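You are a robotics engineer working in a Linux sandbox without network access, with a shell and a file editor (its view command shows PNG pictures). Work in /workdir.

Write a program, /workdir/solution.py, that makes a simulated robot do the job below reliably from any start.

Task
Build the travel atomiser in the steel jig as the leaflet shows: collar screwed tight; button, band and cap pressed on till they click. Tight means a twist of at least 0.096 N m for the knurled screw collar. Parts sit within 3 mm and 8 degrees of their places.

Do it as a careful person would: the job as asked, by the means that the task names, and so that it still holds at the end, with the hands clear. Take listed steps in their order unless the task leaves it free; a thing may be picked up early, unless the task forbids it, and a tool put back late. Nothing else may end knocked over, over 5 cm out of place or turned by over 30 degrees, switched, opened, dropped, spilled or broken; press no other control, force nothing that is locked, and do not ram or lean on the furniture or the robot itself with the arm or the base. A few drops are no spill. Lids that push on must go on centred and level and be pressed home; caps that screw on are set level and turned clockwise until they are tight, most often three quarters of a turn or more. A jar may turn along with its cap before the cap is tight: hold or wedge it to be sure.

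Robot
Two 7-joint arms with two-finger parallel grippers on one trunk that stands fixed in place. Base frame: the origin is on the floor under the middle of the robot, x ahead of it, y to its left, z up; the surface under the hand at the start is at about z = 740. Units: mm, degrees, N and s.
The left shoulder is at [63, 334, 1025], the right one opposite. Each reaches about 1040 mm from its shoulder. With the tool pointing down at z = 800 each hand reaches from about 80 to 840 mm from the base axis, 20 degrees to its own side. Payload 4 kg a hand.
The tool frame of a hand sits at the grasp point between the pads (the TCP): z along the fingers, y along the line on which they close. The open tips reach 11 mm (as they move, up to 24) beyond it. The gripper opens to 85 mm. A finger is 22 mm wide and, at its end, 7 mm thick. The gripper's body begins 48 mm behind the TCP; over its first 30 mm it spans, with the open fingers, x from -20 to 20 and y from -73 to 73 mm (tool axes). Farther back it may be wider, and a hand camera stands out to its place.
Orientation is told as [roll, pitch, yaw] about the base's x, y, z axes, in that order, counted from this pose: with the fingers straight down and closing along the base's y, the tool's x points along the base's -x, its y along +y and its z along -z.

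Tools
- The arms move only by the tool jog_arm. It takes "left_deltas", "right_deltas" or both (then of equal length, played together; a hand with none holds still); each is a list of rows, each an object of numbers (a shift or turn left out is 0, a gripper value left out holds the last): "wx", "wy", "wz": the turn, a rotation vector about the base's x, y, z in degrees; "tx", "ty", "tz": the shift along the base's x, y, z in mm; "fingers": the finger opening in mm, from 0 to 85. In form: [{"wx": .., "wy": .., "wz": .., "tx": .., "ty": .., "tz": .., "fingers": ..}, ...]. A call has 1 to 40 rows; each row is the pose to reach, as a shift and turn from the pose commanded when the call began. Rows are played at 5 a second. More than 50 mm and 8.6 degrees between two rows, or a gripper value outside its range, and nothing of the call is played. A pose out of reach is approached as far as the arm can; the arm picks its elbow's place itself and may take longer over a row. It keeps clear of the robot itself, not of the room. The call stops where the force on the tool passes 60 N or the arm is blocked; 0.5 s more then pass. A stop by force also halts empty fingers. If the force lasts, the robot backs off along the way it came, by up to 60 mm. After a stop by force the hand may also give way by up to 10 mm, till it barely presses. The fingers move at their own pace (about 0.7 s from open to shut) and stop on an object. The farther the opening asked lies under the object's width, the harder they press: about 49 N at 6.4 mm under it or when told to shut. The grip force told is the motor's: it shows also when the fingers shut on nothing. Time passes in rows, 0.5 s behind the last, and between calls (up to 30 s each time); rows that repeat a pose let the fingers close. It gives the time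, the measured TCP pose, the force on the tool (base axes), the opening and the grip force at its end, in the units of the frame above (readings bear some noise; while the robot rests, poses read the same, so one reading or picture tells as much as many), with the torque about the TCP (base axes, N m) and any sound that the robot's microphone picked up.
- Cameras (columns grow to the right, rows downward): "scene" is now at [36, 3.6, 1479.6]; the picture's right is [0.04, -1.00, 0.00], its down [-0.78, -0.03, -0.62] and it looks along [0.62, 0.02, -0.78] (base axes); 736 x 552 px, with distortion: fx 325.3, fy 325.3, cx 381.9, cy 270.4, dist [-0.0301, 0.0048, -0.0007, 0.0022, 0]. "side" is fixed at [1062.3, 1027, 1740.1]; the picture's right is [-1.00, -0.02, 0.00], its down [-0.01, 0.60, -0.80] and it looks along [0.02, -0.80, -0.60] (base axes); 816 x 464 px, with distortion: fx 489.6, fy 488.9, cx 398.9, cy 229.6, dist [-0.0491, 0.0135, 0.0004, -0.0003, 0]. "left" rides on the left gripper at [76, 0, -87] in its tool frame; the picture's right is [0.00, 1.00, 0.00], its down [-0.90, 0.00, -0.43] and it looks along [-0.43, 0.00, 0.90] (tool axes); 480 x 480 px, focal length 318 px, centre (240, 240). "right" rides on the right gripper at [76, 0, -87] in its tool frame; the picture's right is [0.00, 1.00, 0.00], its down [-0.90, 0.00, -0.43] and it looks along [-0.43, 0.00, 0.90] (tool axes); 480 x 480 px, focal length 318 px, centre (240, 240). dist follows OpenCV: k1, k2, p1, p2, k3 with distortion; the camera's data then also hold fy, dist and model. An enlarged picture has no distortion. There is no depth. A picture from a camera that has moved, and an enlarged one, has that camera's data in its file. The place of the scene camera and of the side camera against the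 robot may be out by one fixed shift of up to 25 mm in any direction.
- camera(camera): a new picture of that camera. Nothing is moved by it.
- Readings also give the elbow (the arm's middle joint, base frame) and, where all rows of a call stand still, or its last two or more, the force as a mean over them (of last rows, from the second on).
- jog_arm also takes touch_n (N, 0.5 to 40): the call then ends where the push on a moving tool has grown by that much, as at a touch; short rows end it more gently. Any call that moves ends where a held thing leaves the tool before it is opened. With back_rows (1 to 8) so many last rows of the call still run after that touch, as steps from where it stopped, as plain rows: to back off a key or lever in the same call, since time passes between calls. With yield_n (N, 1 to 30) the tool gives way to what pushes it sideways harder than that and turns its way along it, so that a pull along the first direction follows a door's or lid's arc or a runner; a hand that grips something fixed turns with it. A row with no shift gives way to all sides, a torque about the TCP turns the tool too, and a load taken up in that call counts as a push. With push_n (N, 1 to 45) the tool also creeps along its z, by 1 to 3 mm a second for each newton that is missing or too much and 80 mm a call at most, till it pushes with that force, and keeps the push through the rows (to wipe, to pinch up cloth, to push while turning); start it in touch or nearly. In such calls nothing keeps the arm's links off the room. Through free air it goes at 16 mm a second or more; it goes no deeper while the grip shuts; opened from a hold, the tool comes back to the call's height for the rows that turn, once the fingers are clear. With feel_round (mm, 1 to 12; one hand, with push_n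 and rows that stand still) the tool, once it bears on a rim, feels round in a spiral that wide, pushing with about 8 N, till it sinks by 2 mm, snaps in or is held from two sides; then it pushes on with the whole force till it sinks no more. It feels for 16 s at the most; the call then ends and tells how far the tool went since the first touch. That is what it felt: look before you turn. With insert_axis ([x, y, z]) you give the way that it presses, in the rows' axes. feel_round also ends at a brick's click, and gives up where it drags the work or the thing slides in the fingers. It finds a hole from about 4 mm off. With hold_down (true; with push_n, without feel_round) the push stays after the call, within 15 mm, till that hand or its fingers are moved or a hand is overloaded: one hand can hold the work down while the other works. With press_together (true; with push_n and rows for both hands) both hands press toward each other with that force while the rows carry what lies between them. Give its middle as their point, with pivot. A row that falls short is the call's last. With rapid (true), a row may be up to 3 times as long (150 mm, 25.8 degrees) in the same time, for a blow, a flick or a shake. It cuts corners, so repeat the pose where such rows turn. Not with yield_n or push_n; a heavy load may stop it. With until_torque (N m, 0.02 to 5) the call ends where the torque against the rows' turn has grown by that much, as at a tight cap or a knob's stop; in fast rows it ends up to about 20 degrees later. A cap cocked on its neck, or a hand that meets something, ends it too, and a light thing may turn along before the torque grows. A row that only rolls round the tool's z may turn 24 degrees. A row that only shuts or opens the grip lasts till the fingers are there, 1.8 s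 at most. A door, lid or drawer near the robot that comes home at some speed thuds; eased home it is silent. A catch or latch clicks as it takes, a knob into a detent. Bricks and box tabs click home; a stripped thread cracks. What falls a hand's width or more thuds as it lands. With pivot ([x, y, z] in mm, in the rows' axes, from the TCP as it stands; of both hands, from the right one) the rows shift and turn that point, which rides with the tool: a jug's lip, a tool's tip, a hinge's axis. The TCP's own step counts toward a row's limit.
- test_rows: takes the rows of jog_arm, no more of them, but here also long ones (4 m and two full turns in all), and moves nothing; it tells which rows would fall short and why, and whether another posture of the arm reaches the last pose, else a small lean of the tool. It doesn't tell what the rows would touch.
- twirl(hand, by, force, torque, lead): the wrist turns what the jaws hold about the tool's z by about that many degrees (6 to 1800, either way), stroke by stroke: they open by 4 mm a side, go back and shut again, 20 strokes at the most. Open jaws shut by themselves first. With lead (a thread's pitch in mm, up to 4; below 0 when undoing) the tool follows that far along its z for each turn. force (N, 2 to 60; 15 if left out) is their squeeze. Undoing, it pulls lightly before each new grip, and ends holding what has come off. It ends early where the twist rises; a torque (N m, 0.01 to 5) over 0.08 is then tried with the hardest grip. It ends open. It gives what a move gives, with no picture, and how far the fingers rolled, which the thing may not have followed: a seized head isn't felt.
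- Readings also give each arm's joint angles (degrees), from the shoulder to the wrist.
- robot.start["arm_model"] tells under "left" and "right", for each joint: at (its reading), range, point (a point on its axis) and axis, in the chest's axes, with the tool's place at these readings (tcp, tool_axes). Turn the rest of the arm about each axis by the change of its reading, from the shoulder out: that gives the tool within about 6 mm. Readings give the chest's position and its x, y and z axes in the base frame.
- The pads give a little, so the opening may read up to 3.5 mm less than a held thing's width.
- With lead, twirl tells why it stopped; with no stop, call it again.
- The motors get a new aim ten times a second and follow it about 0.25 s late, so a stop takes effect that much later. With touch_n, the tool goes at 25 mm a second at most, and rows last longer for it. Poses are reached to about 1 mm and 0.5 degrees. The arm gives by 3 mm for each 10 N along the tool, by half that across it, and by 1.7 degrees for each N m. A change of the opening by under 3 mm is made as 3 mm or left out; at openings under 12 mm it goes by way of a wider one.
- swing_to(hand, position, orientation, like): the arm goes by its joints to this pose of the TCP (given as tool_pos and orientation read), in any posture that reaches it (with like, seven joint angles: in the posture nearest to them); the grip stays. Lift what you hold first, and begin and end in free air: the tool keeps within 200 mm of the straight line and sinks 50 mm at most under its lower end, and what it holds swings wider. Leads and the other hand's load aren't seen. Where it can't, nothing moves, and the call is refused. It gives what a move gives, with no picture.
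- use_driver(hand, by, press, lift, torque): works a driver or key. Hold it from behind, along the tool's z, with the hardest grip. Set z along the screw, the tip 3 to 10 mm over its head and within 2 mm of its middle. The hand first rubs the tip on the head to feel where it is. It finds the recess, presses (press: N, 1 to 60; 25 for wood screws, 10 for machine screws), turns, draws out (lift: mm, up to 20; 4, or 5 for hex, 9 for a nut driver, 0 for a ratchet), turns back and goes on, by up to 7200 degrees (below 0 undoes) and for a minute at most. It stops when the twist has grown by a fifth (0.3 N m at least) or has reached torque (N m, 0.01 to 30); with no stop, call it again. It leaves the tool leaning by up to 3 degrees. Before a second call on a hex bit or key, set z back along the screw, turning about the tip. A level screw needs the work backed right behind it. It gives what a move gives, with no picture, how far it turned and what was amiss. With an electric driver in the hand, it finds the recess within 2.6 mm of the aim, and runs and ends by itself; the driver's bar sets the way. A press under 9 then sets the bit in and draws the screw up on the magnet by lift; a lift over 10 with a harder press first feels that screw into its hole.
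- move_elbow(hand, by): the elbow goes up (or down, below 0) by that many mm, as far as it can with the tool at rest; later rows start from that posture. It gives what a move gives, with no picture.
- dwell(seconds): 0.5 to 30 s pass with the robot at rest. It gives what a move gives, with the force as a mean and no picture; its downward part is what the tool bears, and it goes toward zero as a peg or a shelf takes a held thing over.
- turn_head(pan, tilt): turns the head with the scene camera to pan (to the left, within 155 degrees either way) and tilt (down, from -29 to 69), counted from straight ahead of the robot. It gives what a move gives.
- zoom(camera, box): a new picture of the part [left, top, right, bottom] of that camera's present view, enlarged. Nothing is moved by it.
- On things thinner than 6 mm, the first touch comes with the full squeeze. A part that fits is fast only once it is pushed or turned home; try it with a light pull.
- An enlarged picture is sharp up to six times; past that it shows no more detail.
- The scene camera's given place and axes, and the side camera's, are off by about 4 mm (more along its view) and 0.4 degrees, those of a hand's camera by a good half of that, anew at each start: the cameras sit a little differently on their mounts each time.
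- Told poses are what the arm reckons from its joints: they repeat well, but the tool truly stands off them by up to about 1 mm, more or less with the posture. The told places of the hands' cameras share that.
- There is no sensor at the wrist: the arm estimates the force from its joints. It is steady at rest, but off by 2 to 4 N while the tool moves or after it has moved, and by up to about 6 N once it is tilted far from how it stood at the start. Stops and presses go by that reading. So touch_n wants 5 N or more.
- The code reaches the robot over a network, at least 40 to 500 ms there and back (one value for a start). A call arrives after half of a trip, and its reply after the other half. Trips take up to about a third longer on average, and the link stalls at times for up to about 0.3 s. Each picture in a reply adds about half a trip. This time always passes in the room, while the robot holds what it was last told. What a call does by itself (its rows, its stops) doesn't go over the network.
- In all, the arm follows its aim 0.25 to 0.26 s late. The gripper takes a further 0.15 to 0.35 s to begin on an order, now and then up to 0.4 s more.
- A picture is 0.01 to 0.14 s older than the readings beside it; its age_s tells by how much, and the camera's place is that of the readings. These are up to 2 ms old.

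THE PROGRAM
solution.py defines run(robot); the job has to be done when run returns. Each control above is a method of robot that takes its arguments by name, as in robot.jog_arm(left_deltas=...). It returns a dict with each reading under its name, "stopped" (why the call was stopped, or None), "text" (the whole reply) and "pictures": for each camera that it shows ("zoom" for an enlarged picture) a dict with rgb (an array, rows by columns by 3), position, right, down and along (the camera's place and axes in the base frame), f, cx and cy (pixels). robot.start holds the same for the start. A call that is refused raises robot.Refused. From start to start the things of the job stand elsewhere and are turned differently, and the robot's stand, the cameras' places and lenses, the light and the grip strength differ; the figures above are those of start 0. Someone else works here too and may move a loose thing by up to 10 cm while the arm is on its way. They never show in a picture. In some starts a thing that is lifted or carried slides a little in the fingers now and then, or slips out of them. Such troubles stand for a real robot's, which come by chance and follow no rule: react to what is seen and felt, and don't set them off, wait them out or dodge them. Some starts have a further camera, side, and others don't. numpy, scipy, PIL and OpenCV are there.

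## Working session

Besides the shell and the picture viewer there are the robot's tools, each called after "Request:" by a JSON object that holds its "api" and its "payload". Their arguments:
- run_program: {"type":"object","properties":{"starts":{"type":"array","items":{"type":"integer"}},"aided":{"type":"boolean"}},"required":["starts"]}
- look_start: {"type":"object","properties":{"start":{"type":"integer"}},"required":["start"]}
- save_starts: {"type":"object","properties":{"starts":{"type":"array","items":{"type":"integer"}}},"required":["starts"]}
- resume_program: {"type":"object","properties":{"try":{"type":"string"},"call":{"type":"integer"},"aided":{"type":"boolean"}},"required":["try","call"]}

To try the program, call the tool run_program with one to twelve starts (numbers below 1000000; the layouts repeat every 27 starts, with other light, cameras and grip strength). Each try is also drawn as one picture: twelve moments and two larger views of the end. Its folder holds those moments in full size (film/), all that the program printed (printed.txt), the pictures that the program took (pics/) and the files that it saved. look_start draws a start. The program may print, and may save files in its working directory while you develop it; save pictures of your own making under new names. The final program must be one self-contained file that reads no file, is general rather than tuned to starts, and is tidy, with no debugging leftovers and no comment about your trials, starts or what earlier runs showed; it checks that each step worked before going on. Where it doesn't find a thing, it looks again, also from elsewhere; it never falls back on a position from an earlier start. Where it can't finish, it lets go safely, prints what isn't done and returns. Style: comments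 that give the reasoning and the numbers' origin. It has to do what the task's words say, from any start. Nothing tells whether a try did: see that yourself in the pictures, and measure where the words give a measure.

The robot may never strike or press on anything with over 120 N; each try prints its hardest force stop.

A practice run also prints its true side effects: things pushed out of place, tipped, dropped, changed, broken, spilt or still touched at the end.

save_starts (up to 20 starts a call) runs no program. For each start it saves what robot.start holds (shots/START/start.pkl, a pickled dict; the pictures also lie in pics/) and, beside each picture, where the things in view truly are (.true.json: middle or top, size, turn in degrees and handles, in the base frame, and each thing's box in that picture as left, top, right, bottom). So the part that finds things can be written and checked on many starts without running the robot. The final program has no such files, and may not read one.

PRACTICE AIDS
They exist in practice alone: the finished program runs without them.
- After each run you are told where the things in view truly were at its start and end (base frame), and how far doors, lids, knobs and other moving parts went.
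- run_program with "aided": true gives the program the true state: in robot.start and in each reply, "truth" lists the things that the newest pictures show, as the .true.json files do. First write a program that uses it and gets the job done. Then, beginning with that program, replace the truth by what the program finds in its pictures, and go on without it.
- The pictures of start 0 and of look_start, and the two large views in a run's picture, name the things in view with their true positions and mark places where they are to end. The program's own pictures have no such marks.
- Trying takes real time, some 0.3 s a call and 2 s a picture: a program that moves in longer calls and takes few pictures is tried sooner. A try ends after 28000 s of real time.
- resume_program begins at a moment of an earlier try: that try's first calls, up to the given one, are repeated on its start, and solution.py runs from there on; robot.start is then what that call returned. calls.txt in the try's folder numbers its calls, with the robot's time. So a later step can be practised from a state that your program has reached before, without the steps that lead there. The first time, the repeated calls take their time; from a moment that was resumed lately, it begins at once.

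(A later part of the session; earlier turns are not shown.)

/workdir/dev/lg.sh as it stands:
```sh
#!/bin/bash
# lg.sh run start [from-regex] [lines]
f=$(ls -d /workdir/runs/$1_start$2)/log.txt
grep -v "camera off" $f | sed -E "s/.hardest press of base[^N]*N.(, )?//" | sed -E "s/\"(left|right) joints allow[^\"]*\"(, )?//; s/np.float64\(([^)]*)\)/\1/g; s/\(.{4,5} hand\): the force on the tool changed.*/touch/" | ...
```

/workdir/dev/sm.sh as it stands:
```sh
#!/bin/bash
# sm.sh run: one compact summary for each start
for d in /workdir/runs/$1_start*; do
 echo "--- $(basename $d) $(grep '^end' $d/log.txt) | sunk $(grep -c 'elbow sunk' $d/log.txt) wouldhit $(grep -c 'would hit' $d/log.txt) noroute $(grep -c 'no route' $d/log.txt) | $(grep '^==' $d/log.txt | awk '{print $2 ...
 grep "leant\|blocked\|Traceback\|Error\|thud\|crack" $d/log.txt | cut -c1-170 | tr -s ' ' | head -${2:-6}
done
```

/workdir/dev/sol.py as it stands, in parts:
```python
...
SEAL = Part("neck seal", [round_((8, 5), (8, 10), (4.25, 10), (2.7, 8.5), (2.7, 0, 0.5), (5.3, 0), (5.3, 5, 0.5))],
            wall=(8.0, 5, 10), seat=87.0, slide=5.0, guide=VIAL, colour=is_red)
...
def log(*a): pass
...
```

Request:
{"api": "run_program", "payload": {"starts": [22,60,62,63,65,66,68,69,71,72], "aided": true}}

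```text
start 22: the program ran to its end; ended at 994 s after 536 calls; force stops 0; side effects: none; picture: runs/045_start22/film.png
truly, at the start (base frame, mm): square atomiser case middle [648.0, -202.0, 783.0], turned 33.0 degrees; square refill vial middle [625.0, 206.0, 792.0], turned 160.0 degrees; neck seal middle [715.0, -110.0, 764.0], turned 90.0 degrees; atomiser pump middle [610.0, 160.0, 795.0], turned 90.0 degrees; leather case sleeve middle [638.0, 78.0, 768.0], turned 1.0 degrees; knurled screw collar middle [559.0, 236.0, 749.0], turned 121.0 degrees; spray button middle [677.0, 247.0, 747.0], turned -161.0 degrees; copper trim band middle [564.0, -243.0, 752.0], turned -19.0 degrees; tall atomiser cap middle [529.0, -162.0, 765.0], turned -180.0 degrees; atomiser leaflet middle [381.0, -32.0, 873.0], turned 89.0 degrees; atomiser parts board middle [655.0, -10.0, 777.0], turned 90.0 degrees; steel atomiser jig middle [685.0, -10.0, 764.0], turned 90.0 degrees
truly, at the end (base frame, mm): square atomiser case middle [685.0, -10.0, 791.0], turned 89.0 degrees; square refill vial middle [686.0, -10.0, 804.0], turned -91.0 degrees; neck seal middle [685.0, -11.0, 844.0], turned 148.0 degrees; atomiser pump middle [686.0, -10.0, 830.0], turned -30.0 degrees; leather case sleeve middle [686.0, -10.0, 796.0], turned -1.0 degrees; knurled screw collar middle [686.0, -10.0, 846.0], turned 33.0 degrees; spray button middle [686.0, -10.0, 871.0], turned -127.0 degrees; copper trim band middle [685.0, -10.0, 818.0], turned -92.0 degrees; tall atomiser cap middle [685.0, -10.0, 854.0], turned 90.0 degrees
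The atomiser is built.

start 60: the program ran to its end; ended at 1224 s after 601 calls; force stops 0; side effects: none; picture: runs/045_start60/film.png
truly, at the start (base frame, mm): square atomiser case middle [631.0, -158.0, 783.0], turned 86.0 degrees; square refill vial middle [646.0, -233.0, 792.0], turned -114.0 degrees; neck seal middle [765.0, -210.0, 764.0], turned 90.0 degrees; atomiser pump middle [660.0, 60.0, 795.0], turned 90.0 degrees; leather case sleeve middle [647.0, -328.0, 768.0], turned -2.0 degrees; knurled screw collar middle [726.0, 127.0, 749.0], turned -93.0 degrees; spray button middle [771.0, 151.0, 747.0], turned -144.0 degrees; copper trim band middle [741.0, -335.0, 754.0], turned -176.0 degrees; tall atomiser cap middle [571.0, -246.0, 764.0], turned -180.0 degrees; atomiser leaflet middle [440.0, -110.0, 873.0], turned 90.0 degrees
truly, at the end (base frame, mm): square atomiser case middle [736.0, -109.0, 791.0], turned 0.0 degrees; square refill vial middle [736.0, -109.0, 804.0], turned -90.0 degrees; atomiser pump middle [736.0, -109.0, 830.0], turned 81.0 degrees; leather case sleeve middle [736.0, -109.0, 796.0], turned 90.0 degrees; knurled screw collar middle [736.0, -109.0, 846.0], turned -9.0 degrees; spray button middle [736.0, -109.0, 871.0], turned -70.0 degrees; copper trim band middle [736.0, -109.0, 818.0], turned -90.0 degrees; tall atomiser cap middle [736.0, -109.0, 854.0], turned -90.0 degrees
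At the button: the button is no longer where it was.
The atomiser is built.

start 62: the program ran to its end; ended at 1078 s after 611 calls; force stops 0; side effects: none; picture: runs/045_start62/film.png
truly, at the start (base frame, mm): square atomiser case middle [689.0, 126.0, 783.0], turned 113.0 degrees; square refill vial middle [728.0, 67.0, 792.0], turned 31.0 degrees; neck seal middle [585.0, 110.0, 764.0], turned -90.0 degrees; atomiser pump middle [690.0, -160.0, 795.0], turned -90.0 degrees; leather case sleeve middle [742.0, 183.0, 768.0], turned -90.0 degrees; knurled screw collar middle [633.0, -248.0, 749.0], turned -144.0 degrees; spray button middle [624.0, -178.0, 759.0], turned 15.0 degrees; copper trim band middle [614.0, -77.0, 756.0], turned 40.0 degrees; tall atomiser cap middle [786.0, -148.0, 763.0], turned -12.0 degrees; steel atomiser jig middle [615.0, 10.0, 764.0], turned -90.0 degrees; atomiser parts board middle [645.0, 10.0, 777.0], turned -90.0 degrees
truly, at the end (base frame, mm): square atomiser case middle [616.0, 10.0, 791.0], turned 180.0 degrees; square refill vial middle [617.0, 10.0, 804.0], turned 90.0 degrees; atomiser pump middle [617.0, 10.0, 830.0], turned -88.0 degrees; leather case sleeve middle [616.0, 10.0, 796.0], turned -90.0 degrees; knurled screw collar middle [617.0, 10.0, 846.0], turned 112.0 degrees; spray button middle [617.0, 11.0, 871.0], turned -7.0 degrees; copper trim band middle [616.0, 10.0, 818.0], turned -91.0 degrees; tall atomiser cap middle [616.0, 10.0, 854.0], turned 90.0 degrees; purple t-shirt middle [495.0, 762.0, 766.0], its own corners (two of the hem, then the upper outer ends) [[440.0, 739.0, 746.0], [466.0, 786.0, 742.0], [504.0, 728.0, 741.0], [494.0, 908.0, 747.0]],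 the middle of its top edge [535.0, 800.0, 742.0], 20% lying open
At the band: the band is no longer where it was.
The atomiser is built.

start 63: the program ran to its end; ended at 1009 s after 590 calls; force stops 0; side effects: none; picture: runs/045_start63/film.png
truly, at the start (base frame, mm): square atomiser case middle [714.0, -40.0, 783.0], turned 79.0 degrees; square refill vial middle [705.0, 295.0, 792.0], turned -2.0 degrees; atomiser pump middle [660.0, 260.0, 795.0], turned 90.0 degrees; leather case sleeve middle [597.0, -89.0, 768.0], turned 151.0 degrees; knurled screw collar middle [622.0, 346.0, 749.0], turned 35.0 degrees; spray button middle [751.0, 280.0, 759.0], turned 126.0 degrees; copper trim band middle [674.0, -146.0, 751.0], turned -89.0 degrees; tall atomiser cap middle [708.0, 189.0, 769.0], turned 19.0 degrees; atomiser leaflet middle [439.0, 151.0, 873.0], turned 87.0 degrees; atomiser parts board middle [705.0, 90.0, 777.0], turned 90.0 degrees; steel atomiser jig middle [735.0, 90.0, 764.0], turned 90.0 degrees
truly, at the end (base frame, mm): square atomiser case middle [736.0, 90.0, 791.0], turned 89.0 degrees; square refill vial middle [736.0, 90.0, 804.0], turned 89.0 degrees; atomiser pump middle [736.0, 91.0, 830.0], turned -17.0 degrees; leather case sleeve middle [735.0, 90.0, 796.0], turned -91.0 degrees; knurled screw collar middle [736.0, 90.0, 846.0], turned 108.0 degrees; spray button middle [736.0, 91.0, 871.0], turned 118.0 degrees; copper trim band middle [736.0, 90.0, 818.0], turned 0.0 degrees; tall atomiser cap middle [736.0, 90.0, 854.0], turned 179.0 degrees
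The atomiser is built.

start 65: the program ran to its end; ended at 1215 s after 572 calls; force stops 0; side effects: none; picture: runs/045_start65/film.png
truly, at the start (base frame, mm): square atomiser case middle [554.0, -89.0, 756.0], turned -133.0 degrees; square refill vial middle [657.0, 88.0, 792.0], turned 0.0 degrees; neck seal middle [765.0, -10.0, 764.0], turned 90.0 degrees; atomiser pump middle [660.0, 260.0, 795.0], turned 90.0 degrees; leather case sleeve middle [630.0, -112.0, 768.0], turned 95.0 degrees; knurled screw collar middle [604.0, 342.0, 749.0], turned 113.0 degrees; spray button middle [644.0, 319.0, 747.0], turned 75.0 degrees; copper trim band middle [737.0, -147.0, 752.0], turned -149.0 degrees; tall atomiser cap middle [597.0, 51.0, 769.0], turned 180.0 degrees; atomiser leaflet middle [426.0, 61.0, 873.0], turned 89.0 degrees; atomiser parts board middle [705.0, 90.0, 777.0], turned 90.0 degrees; steel atomiser jig middle [735.0, 90.0, 764.0], turned 90.0 degrees
truly, at the end (base frame, mm): square atomiser case middle [736.0, 90.0, 791.0], turned 90.0 degrees; square refill vial middle [736.0, 91.0, 804.0], turned 90.0 degrees; atomiser pump middle [737.0, 91.0, 830.0], turned -175.0 degrees; leather case sleeve middle [736.0, 91.0, 796.0], turned 0.0 degrees; knurled screw collar middle [736.0, 91.0, 846.0], turned -11.0 degrees; spray button middle [737.0, 91.0, 871.0], turned 7.0 degrees; copper trim band middle [736.0, 90.0, 818.0], turned -90.0 degrees; tall atomiser cap middle [736.0, 90.0, 854.0], turned 180.0 degrees
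The atomiser is built.

start 66: the program ran to its end; ended at 1126 s after 645 calls; force stops 0; side effects: none; picture: runs/045_start66/film.png
truly, at the start (base frame, mm): square atomiser case middle [704.0, -180.0, 783.0], turned 11.0 degrees; square refill vial middle [556.0, 138.0, 763.0], turned -174.0 degrees; neck seal middle [765.0, -160.0, 764.0], turned 90.0 degrees; atomiser pump middle [660.0, 110.0, 795.0], turned 90.0 degrees; leather case sleeve middle [634.0, -31.0, 768.0], turned -139.0 degrees; knurled screw collar middle [716.0, -256.0, 761.0], turned 126.0 degrees; spray button middle [659.0, 176.0, 747.0], turned -49.0 degrees; copper trim band middle [625.0, -294.0, 752.0], turned 130.0 degrees; tall atomiser cap middle [610.0, -219.0, 769.0], turned -19.0 degrees; atomiser leaflet middle [437.0, -34.0, 873.0], turned 92.0 degrees; atomiser parts board middle [705.0, -60.0, 777.0], turned 90.0 degrees; steel atomiser jig middle [735.0, -60.0, 764.0], turned 90.0 degrees
truly, at the end (base frame, mm): square atomiser case middle [735.0, -59.0, 791.0], turned 89.0 degrees; square refill vial middle [735.0, -60.0, 804.0], turned -1.0 degrees; atomiser pump middle [735.0, -59.0, 830.0], turned 27.0 degrees; leather case sleeve middle [736.0, -59.0, 796.0], turned 179.0 degrees; knurled screw collar middle [735.0, -60.0, 846.0], turned -125.0 degrees; spray button middle [735.0, -59.0, 871.0], turned 33.0 degrees; copper trim band middle [735.0, -59.0, 818.0], turned 179.0 degrees; tall atomiser cap middle [735.0, -59.0, 854.0], turned -90.0 degrees
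At the cap: the right arm finds no way to where it is needed.
The atomiser is built.

start 68: the program ran to its end; ended at 1221 s after 567 calls; force stops 0; side effects: none; picture: runs/045_start68/film.png
truly, at the start (base frame, mm): square atomiser case middle [601.0, -245.0, 783.0], turned 10.0 degrees; square refill vial middle [565.0, -112.0, 780.0], turned -160.0 degrees; neck seal middle [765.0, -160.0, 764.0], turned 90.0 degrees; atomiser pump middle [660.0, 110.0, 795.0], turned 90.0 degrees; leather case sleeve middle [573.0, 24.0, 762.0], turned 68.0 degrees; knurled screw collar middle [717.0, -159.0, 761.0], turned -143.0 degrees; spray button middle [616.0, 172.0, 747.0], turned -24.0 degrees; copper trim band middle [710.0, -363.0, 744.0], turned 152.0 degrees; tall atomiser cap middle [611.0, -97.0, 769.0], turned -171.0 degrees; atomiser leaflet middle [440.0, -60.0, 873.0], turned 90.0 degrees; atomiser parts board middle [705.0, -60.0, 777.0], turned 90.0 degrees; steel atomiser jig middle [735.0, -60.0, 764.0], turned 90.0 degrees
truly, at the end (base frame, mm): square atomiser case middle [736.0, -60.0, 791.0], turned 90.0 degrees; square refill vial middle [736.0, -60.0, 804.0], turned -180.0 degrees; atomiser pump middle [736.0, -59.0, 830.0], turned 74.0 degrees; leather case sleeve middle [735.0, -61.0, 796.0], turned -90.0 degrees; knurled screw collar middle [736.0, -60.0, 846.0], turned 129.0 degrees; spray button middle [735.0, -59.0, 871.0], turned -131.0 degrees; copper trim band middle [736.0, -60.0, 818.0], turned 91.0 degrees; tall atomiser cap middle [736.0, -60.0, 854.0], turned -88.0 degrees
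At the cap: the cap is not where it was expected.
The atomiser is built.

start 69: the program ran to its end; ended at 1355 s after 723 calls; force stops 0; side effects: none; picture: runs/045_start69/film.png
truly, at the start (base frame, mm): square atomiser case middle [633.0, -102.0, 783.0], turned -73.0 degrees; square refill vial middle [662.0, -9.0, 792.0], turned 47.0 degrees; neck seal middle [765.0, -10.0, 764.0], turned 90.0 degrees; atomiser pump middle [660.0, 260.0, 795.0], turned 90.0 degrees; leather case sleeve middle [615.0, 258.0, 768.0], turned 102.0 degrees; knurled screw collar middle [655.0, 355.0, 749.0], turned -98.0 degrees; spray button middle [634.0, 343.0, 747.0], turned -121.0 degrees; copper trim band middle [695.0, -148.0, 751.0], turned 18.0 degrees; tall atomiser cap middle [607.0, 45.0, 769.0], turned -178.0 degrees; atomiser leaflet middle [452.0, 47.0, 873.0], turned 88.0 degrees; atomiser parts board middle [705.0, 90.0, 777.0], turned 90.0 degrees; steel atomiser jig middle [735.0, 90.0, 764.0], turned 90.0 degrees
truly, at the end (base frame, mm): square atomiser case middle [737.0, 90.0, 791.0], turned 0.0 degrees; square refill vial middle [737.0, 89.0, 804.0], turned 90.0 degrees; neck seal middle [737.0, 89.0, 844.0], turned 27.0 degrees; atomiser pump middle [737.0, 89.0, 830.0], turned -173.0 degrees; leather case sleeve middle [736.0, 89.0, 796.0], turned 180.0 degrees; knurled screw collar middle [737.0, 89.0, 846.0], turned 178.0 degrees; spray button middle [737.0, 89.0, 871.0], turned 13.0 degrees; copper trim band middle [737.0, 90.0, 818.0], turned 90.0 degrees; tall atomiser cap middle [737.0, 90.0, 854.0], turned -89.0 degrees
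At the neck seal: the neck seal slipped out of the fingers.
At the neck seal: the neck seal is not where it was expected.
At the neck seal: the neck seal is no longer between the fingers.
At the neck seal: the neck seal is not where it was expected.
The atomiser is built.

start 71: the program ran to its end; ended at 1034 s after 571 calls; force stops 0; side effects: none; picture: runs/045_start71/film.png
truly, at the start (base frame, mm): square atomiser case middle [596.0, -208.0, 783.0], turned -146.0 degrees; square refill vial middle [616.0, 95.0, 792.0], turned -22.0 degrees; neck seal middle [765.0, -210.0, 764.0], turned 90.0 degrees; atomiser pump middle [660.0, 60.0, 795.0], turned 90.0 degrees; leather case sleeve middle [600.0, -309.0, 768.0], turned -138.0 degrees; knurled screw collar middle [702.0, 125.0, 754.0], turned 2.0 degrees; spray button middle [750.0, 101.0, 759.0], turned 103.0 degrees; copper trim band middle [683.0, -348.0, 751.0], turned -19.0 degrees; tall atomiser cap middle [586.0, -63.0, 767.0], turned -180.0 degrees; atomiser leaflet middle [443.0, -138.0, 873.0], turned 93.0 degrees; atomiser parts board middle [705.0, -110.0, 777.0], turned 90.0 degrees; steel atomiser jig middle [735.0, -110.0, 764.0], turned 90.0 degrees
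truly, at the end (base frame, mm): square atomiser case middle [736.0, -109.0, 791.0], turned -90.0 degrees; square refill vial middle [736.0, -109.0, 804.0], turned -90.0 degrees; atomiser pump middle [736.0, -109.0, 830.0], turned 95.0 degrees; leather case sleeve middle [737.0, -109.0, 796.0], turned 90.0 degrees; knurled screw collar middle [736.0, -109.0, 846.0], turned -40.0 degrees; spray button middle [736.0, -109.0, 871.0], turned 177.0 degrees; copper trim band middle [736.0, -109.0, 818.0], turned -90.0 degrees; tall atomiser cap middle [736.0, -109.0, 854.0], turned -88.0 degrees
The atomiser is built.

start 72: the program ran to its end; ended at 1120 s after 600 calls; force stops 0; side effects: none; picture: runs/045_start72/film.png
truly, at the start (base frame, mm): square atomiser case middle [785.0, 208.0, 775.0], turned -149.0 degrees; square refill vial middle [661.0, -118.0, 792.0], turned 73.0 degrees; neck seal middle [585.0, 110.0, 764.0], turned -90.0 degrees; atomiser pump middle [690.0, -160.0, 795.0], turned -90.0 degrees; leather case sleeve middle [718.0, 95.0, 768.0], turned -18.0 degrees; knurled screw collar middle [627.0, -177.0, 761.0], turned -35.0 degrees; spray button middle [653.0, -220.0, 747.0], turned 161.0 degrees; copper trim band middle [628.0, 106.0, 756.0], turned -103.0 degrees; tall atomiser cap middle [768.0, -177.0, 765.0], turned 0.0 degrees; steel atomiser jig middle [615.0, 10.0, 764.0], turned -90.0 degrees; atomiser parts board middle [645.0, 10.0, 777.0], turned -90.0 degrees
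truly, at the end (base frame, mm): square atomiser case middle [615.0, 9.0, 791.0], turned 89.0 degrees; square refill vial middle [616.0, 9.0, 804.0], turned 89.0 degrees; atomiser pump middle [616.0, 9.0, 830.0], turned -141.0 degrees; leather case sleeve middle [616.0, 10.0, 796.0], turned -2.0 degrees; knurled screw collar middle [616.0, 9.0, 846.0], turned -36.0 degrees; spray button middle [616.0, 9.0, 871.0], turned -113.0 degrees; copper trim band middle [615.0, 9.0, 818.0], turned -92.0 degrees; tall atomiser cap middle [615.0, 9.0, 854.0], turned 91.0 degrees; purple t-shirt middle [495.0, 762.0, 766.0], its own corners (two of the hem, then the upper outer ends) [[440.0, 739.0, 746.0], [466.0, 786.0, 742.0], [504.0, 728.0, 741.0], [493.0, 908.0, 747.0]], the middle of its top edge [535.0, 800.0, 742.0], 20% lying open
At the cap: the cap is no longer where it was.
The atomiser is built.
```

```bash
cd /workdir && dev/sm.sh 045 && cat > dev/pr.sh <<'E'
#!/bin/bash
for d in /workdir/runs/$1_start*; do echo -n "$(basename $d): "; grep "plan press\|pressed short\|  press \[" $d/log.txt | awk '/plan press/{n=$3; for(i=1;i<=NF;i++) if($i=="pitch") p=$(i+1)} /  press \[/{s=$0; sub(/\].*/,"",s); k=split(s,a,/[ \[]+/); f=a[k]; if(f=="") f=a[k-1]} /pressed short/{printf "%s(p%s) %s; ", n,p,f}'; awk '/^==/{s=($2=="neck")} s&&/plan jig/{for(i=1;i<=NF;i++) if($i=="pitch") printf " SEAL p%s", $(i+1)} s&&/in short/{printf " %s", $3}' $d/log.txt; echo; done
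E
chmod +x dev/pr.sh; dev/pr.sh 045
```

```text
--- 045_start22 end call 536 t 994 real 1639 cpu 169 | sunk 5 wouldhit 0 noroute 0 | cas2 via2 nec2 pum2 col3 but3 sle2 ban3 cap3 
--- 045_start60 end call 601 t 1224 real 1947 cpu 180 | sunk 3 wouldhit 0 noroute 0 | cas2 via2 nec2 pum2 col3 but4 sle2 ban3 cap3 
--- 045_start62 end call 611 t 1078 real 1691 cpu 136 | sunk 7 wouldhit 0 noroute 0 | cas2 via2 nec2 pum2 col3 but3 sle2 ban4 cap4 
--- 045_start63 end call 590 t 1009 real 1763 cpu 172 | sunk 3 wouldhit 0 noroute 0 | cas2 via2 nec3 pum2 col3 but3 sle2 ban3 cap3 
--- 045_start65 end call 572 t 1214 real 1828 cpu 129 | sunk 3 wouldhit 0 noroute 0 | cas3 via2 nec2 pum2 col3 but3 sle2 ban3 cap3 
--- 045_start66 end call 645 t 1126 real 1824 cpu 174 | sunk 7 wouldhit 10 noroute 1 | cas2 via3 nec2 pum2 col3 but3 sle3 ban3 cap4 
--- 045_start68 end call 567 t 1221 real 1770 cpu 125 | sunk 5 wouldhit 0 noroute 0 | cas2 via2 nec2 pum2 col3 but3 sle2 ban3 cap4 
--- 045_start69 end call 723 t 1355 real 2125 cpu 195 | sunk 3 wouldhit 0 noroute 0 | cas2 via2 nec7 pum2 col3 but3 sle2 ban3 cap3 
 > 179 jog_arm ['heard: thud']
 > 246 jog_arm ['heard: thud']
--- 045_start71 end call 571 t 1034 real 1744 cpu 133 | sunk 4 wouldhit 0 noroute 0 | cas2 via2 nec2 pum2 col3 but3 sle2 ban3 cap4 
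--- 045_start72 end call 600 t 1120 real 1722 cpu 148 | sunk 9 wouldhit 0 noroute 0 | cas2 via2 nec2 pum2 col3 but3 sle2 ban3 cap5 
045_start22: button(p4) 20.7; band(p4) 29.2; cap(p5) 13.;  SEAL p8 1.2
045_start60: button(p5) 23.3; band(p5) 22.7; cap(p5) 22.3;  SEAL p8 0.9
045_start62: button(p0) 22.6; band(p0) 24.4; cap(p0) 25.2;  SEAL p0 0.7
045_start63: button(p5) 28.8; band(p5) 23.1; cap(p5) 17.7;  SEAL p12 3.1 2.7 2.7 2.5 2.6 2.5 SEAL p8 1.2
045_start65: button(p5) 12.7; band(p5) 19.2; cap(p5) 22.3;  SEAL p12 -0.4
045_start66: button(p12) 17.3; sleeve(p40) 23.8; band(p5) 20.9; cap(p12) 8.3;  SEAL p8 1.3
045_start68: button(p5) 13.4; band(p5) 17.1; cap(p12) 12.4;  SEAL p8 1.5
045_start69: button(p5) 28.8; band(p5) 16.; cap(p5) 19.;  SEAL p12 3.3 3.2 2.6 2.6 2.5 2.7 SEAL p16 1.6 SEAL p30 2.3 2.2 4.5 SEAL p12 -0.9
045_start71: button(p5) 16.9; band(p5) 25.2; cap(p5) 17.9;  SEAL p8 0.7
045_start72: button(p0) 21.1; band(p0) 18.3; cap(p0) 19.;  SEAL p0 -0.2
```

```bash
cd /workdir && dev/lg.sh 045 69 "== neck seal" 60 2000 | grep -v "press \[\|elbow sunk\|^ case 0\|^ vial 0\|^survey" | sed -E 's/^parts.*(neck seal [^|]*).*/parts \1/' | cut -c1-170; echo -----; dev/lg.sh 045 66 "== cap" 32 170 | grep -v "press \[\|elbow sunk\|^ [a-z ]* 0\.[0-9]* [0-9]* \[.*\] [-0-9.]*$"
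```

```text
== neck seal 0 call 112 t 230 real 608 cpu 107
 examine 0.99 of [99. 75.] moved [-0.5 -0.6 -0.3] tilt 1.7 ERR [-0. -0.2 -0.8] tilt 0
 plan jig neck seal 2.2 left w 16 pitch 12 [ 8.3 0. 29.4]
 hover 0.98 104 [ 0.2 0. -0. ]
 grip short -0.6 w 12.0 [ 0.3 -0.7 3. ]
 jig 0.71 1111 [-0.1 0.3 0. ] -0.2
 held 0.98 94 [ 0.3 -0. 0.2] [-0. 0.1 -0. ] w 11.5 ERR [ 0.7 -0.4 0.9] tilt 1
 in short 3.3 (0, 0, 0) [0.7 0. 5.4] w 11.5 TRUE [735.0, 91.0] [841.0, 852.0] tilt 6 yaw 63.0
 in short 3.2 (1.2, 0, 0) [ 1.1 -1.6 4.2] w 11.5 TRUE [735.0, 92.0] [841.0, 853.0] tilt 7 yaw 64.0
 in short 2.6 (-1.2, 0, 0) [ 0.5 -1.2 3.9] w 11.5 TRUE [735.0, 90.0] [840.0, 852.0] tilt 9 yaw 65.0
 in short 2.6 (0, 1.2, 2.5) [ 2.3 -0.5 4.5] w 11.5 TRUE [734.0, 91.0] [840.0, 852.0] tilt 8 yaw 65.0
 in short 2.5 (0, -1.2, -2.5) [ 1. -1. 4.] w 11.5 TRUE [735.0, 91.0] [840.0, 852.0] tilt 8 yaw 65.0
 in short 2.7 (1.6, 1.6, 0) [ 1.7 -0.4 3.8] w 11.5 TRUE [733.0, 91.0] [840.0, 852.0] tilt 7 yaw 66.0
== neck seal 0 call 150 t 302 real 729 cpu 114
 examine 0.99 of [99.] moved [-0.3 0.1 2.2] tilt 8.1 ERR [ 0.6 0.3 -0.3] tilt 8
 plan jig neck seal 0.7 left w 16 pitch 16 [ 5.9 0. 29.1]
 hover 0.95 106 [-0. -0.2 -0. ]
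 grip short -1.3 w 11.5 [2. 0.2 1.1]
 jig 0.82 1031 [ 0. -0.7 -0.3] 0.3
 held 0.97 93 [-0.1 -0. 0. ] [-0.5 -1.4 0.2] w 11.5 ERR [-0.5 -0.7 -1.3] tilt 1
 in short 1.6 (0, 0, 0) [1.5 1.8 4.7] w 8.4 TRUE [735.0, 89.0] [839.0, 849.0] tilt 1 yaw 30.0
 > 176 jog_arm ['stopped in row 1 (left hand): the held thing left the tool; the commanded pose is now the measured one']
!! At the neck seal: the neck seal slipped out of the fingers.
== neck seal 1 call 176 t 340 real 782 cpu 117
 > 179 jog_arm ['heard: thud']
 examine 0.00 of [ 0. 34. 30. 33.] moved [0. 0. 0.] tilt 0.0 ERR [125.9 -19.4 85.2] tilt 57 IN [-0. 0.1 -0. ] -0.3
!! At the neck seal: the neck seal is not where it was expected.
== neck seal 2 call 184 t 353 real 801 cpu 118
parts neck seal [609. 108. 760.] t145 ERR [-0.1 -1. 2.4] tilt 57 MISSING []
 examine 0.97 of [50. 54. 54. 61.] moved [-0.1 0.7 -2.9] tilt 57.2 ERR [-0.2 -0.3 -0.5] tilt 57
 plan jig neck seal 1.5 left w 16 pitch 30 [-11.8 0. 27. ]
 hover 0.92 96 [ 0.1 0.5 -0. ]
 grip short -0.6 w 11.5 [0.6 1.1 1.2]
 jig 0.77 980 [ 0.1 -0.5 -0.1] 0.0
 held 0.92 80 [ 0.7 -0. 0.4] [-0.1 -1.6 0. ] w 11.5 ERR [-0. 0.1 -0.8] tilt 2
 in short 2.3 (0, 0, 0) [0.6 1.2 5.2] w 11.5 TRUE [736.0, 90.0] [841.0, 851.0] tilt 1 yaw -164.0
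 in short 2.2 (1.2, 0, 0) [0.8 0.1 5.1] w 10.1 TRUE [737.0, 90.0] [840.0, 850.0] tilt 1 yaw -164.0
 in short 4.5 (-1.2, 0, 0) [ 0.4 -0.1 6.4] w 9.7 TRUE [736.0, 89.0] [842.0, 852.0] tilt 1 yaw -164.0
!! At the neck seal: the neck seal is no longer between the fingers.
== neck seal 3 call 243 t 465 real 947 cpu 138
 > 246 jog_arm ['heard: thud']
 examine 0.00 of [ 0. 34. 31. 31.] moved [0. 0. 0.] tilt 0.0 ERR [164.2 -77.8 98.1] tilt 0 IN [-0.6 0.3 -0. ] -0.0
!! At the neck seal: the neck seal is not where it was expected.
== neck seal 4 call 253 t 484 real 975 cpu 140
parts neck seal [572. 167. 744.] t5 ERR [ 0.6 -0.8 -0.9] tilt 0 MISSING []
 examine 0.95 of [95. 71.] moved [-0.9 0.5 0.4] tilt 0.7 ERR [-0.3 -0.3 -0.5] tilt 0
 plan jig neck seal 0.7 left w 16 pitch 12 [-4.5 0. 29.5]
 hover 0.94 113 [ 0.3 0. -0. ]
 grip short -0.2 w 12.0 [ 0.4 -1.3 0.8]
 jig 0.74 1085 [-0.3 -0.3 -0.1] 0.1
-----
== cap 0 call 540 t 951 real 1647 cpu 158
 examine 0.92 of [92. 64.] moved [ 0. -0.4 -0. ] tilt 89.5 ERR [-0.4 -0. -0.7] tilt 90
 plan jig cap 1.0 right w 34 pitch 30 [-11.3 0. 53.6]
 elbow would hit
 elbow would hit
 elbow would hit
 elbow would hit
 elbow would hit
 no level route
 elbow would hit
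 elbow would hit
 elbow would hit
 elbow would hit
 elbow would hit
 no level route
 no route right [37.8 37.7 21. 96.4 11.5 41.3 28.6] (53.96400285123861, 1.1492178351124018) (96.92771468992582, 141.42440889443444)
 no level route
 no level route
!! At the cap: the right arm finds no way to where it is needed.
== cap 1 call 550 t 976 real 1670 cpu 161
 no level route
 no level route
survey: board 0.7170058348454942 [-0.8 0.2 0. ]
parts cap [ 610. -219. 770.] t88 ERR [-0.2 0.2 0.7] tilt 90 MISSING []
 examine 0.99 of [99. 76.] moved [-0.6 -0.5 -2. ] tilt 89.6 ERR [-0.8 -0.3 -1.3] tilt 90
 plan jig cap 1.1 right w 34 pitch 50 [17.2 0. 37.5]
 hover 0.99 248 [-0.2 -0.4 0.2]
 grip short -0.1 w 33.8 [-2.4 -0.7 0.2]
```

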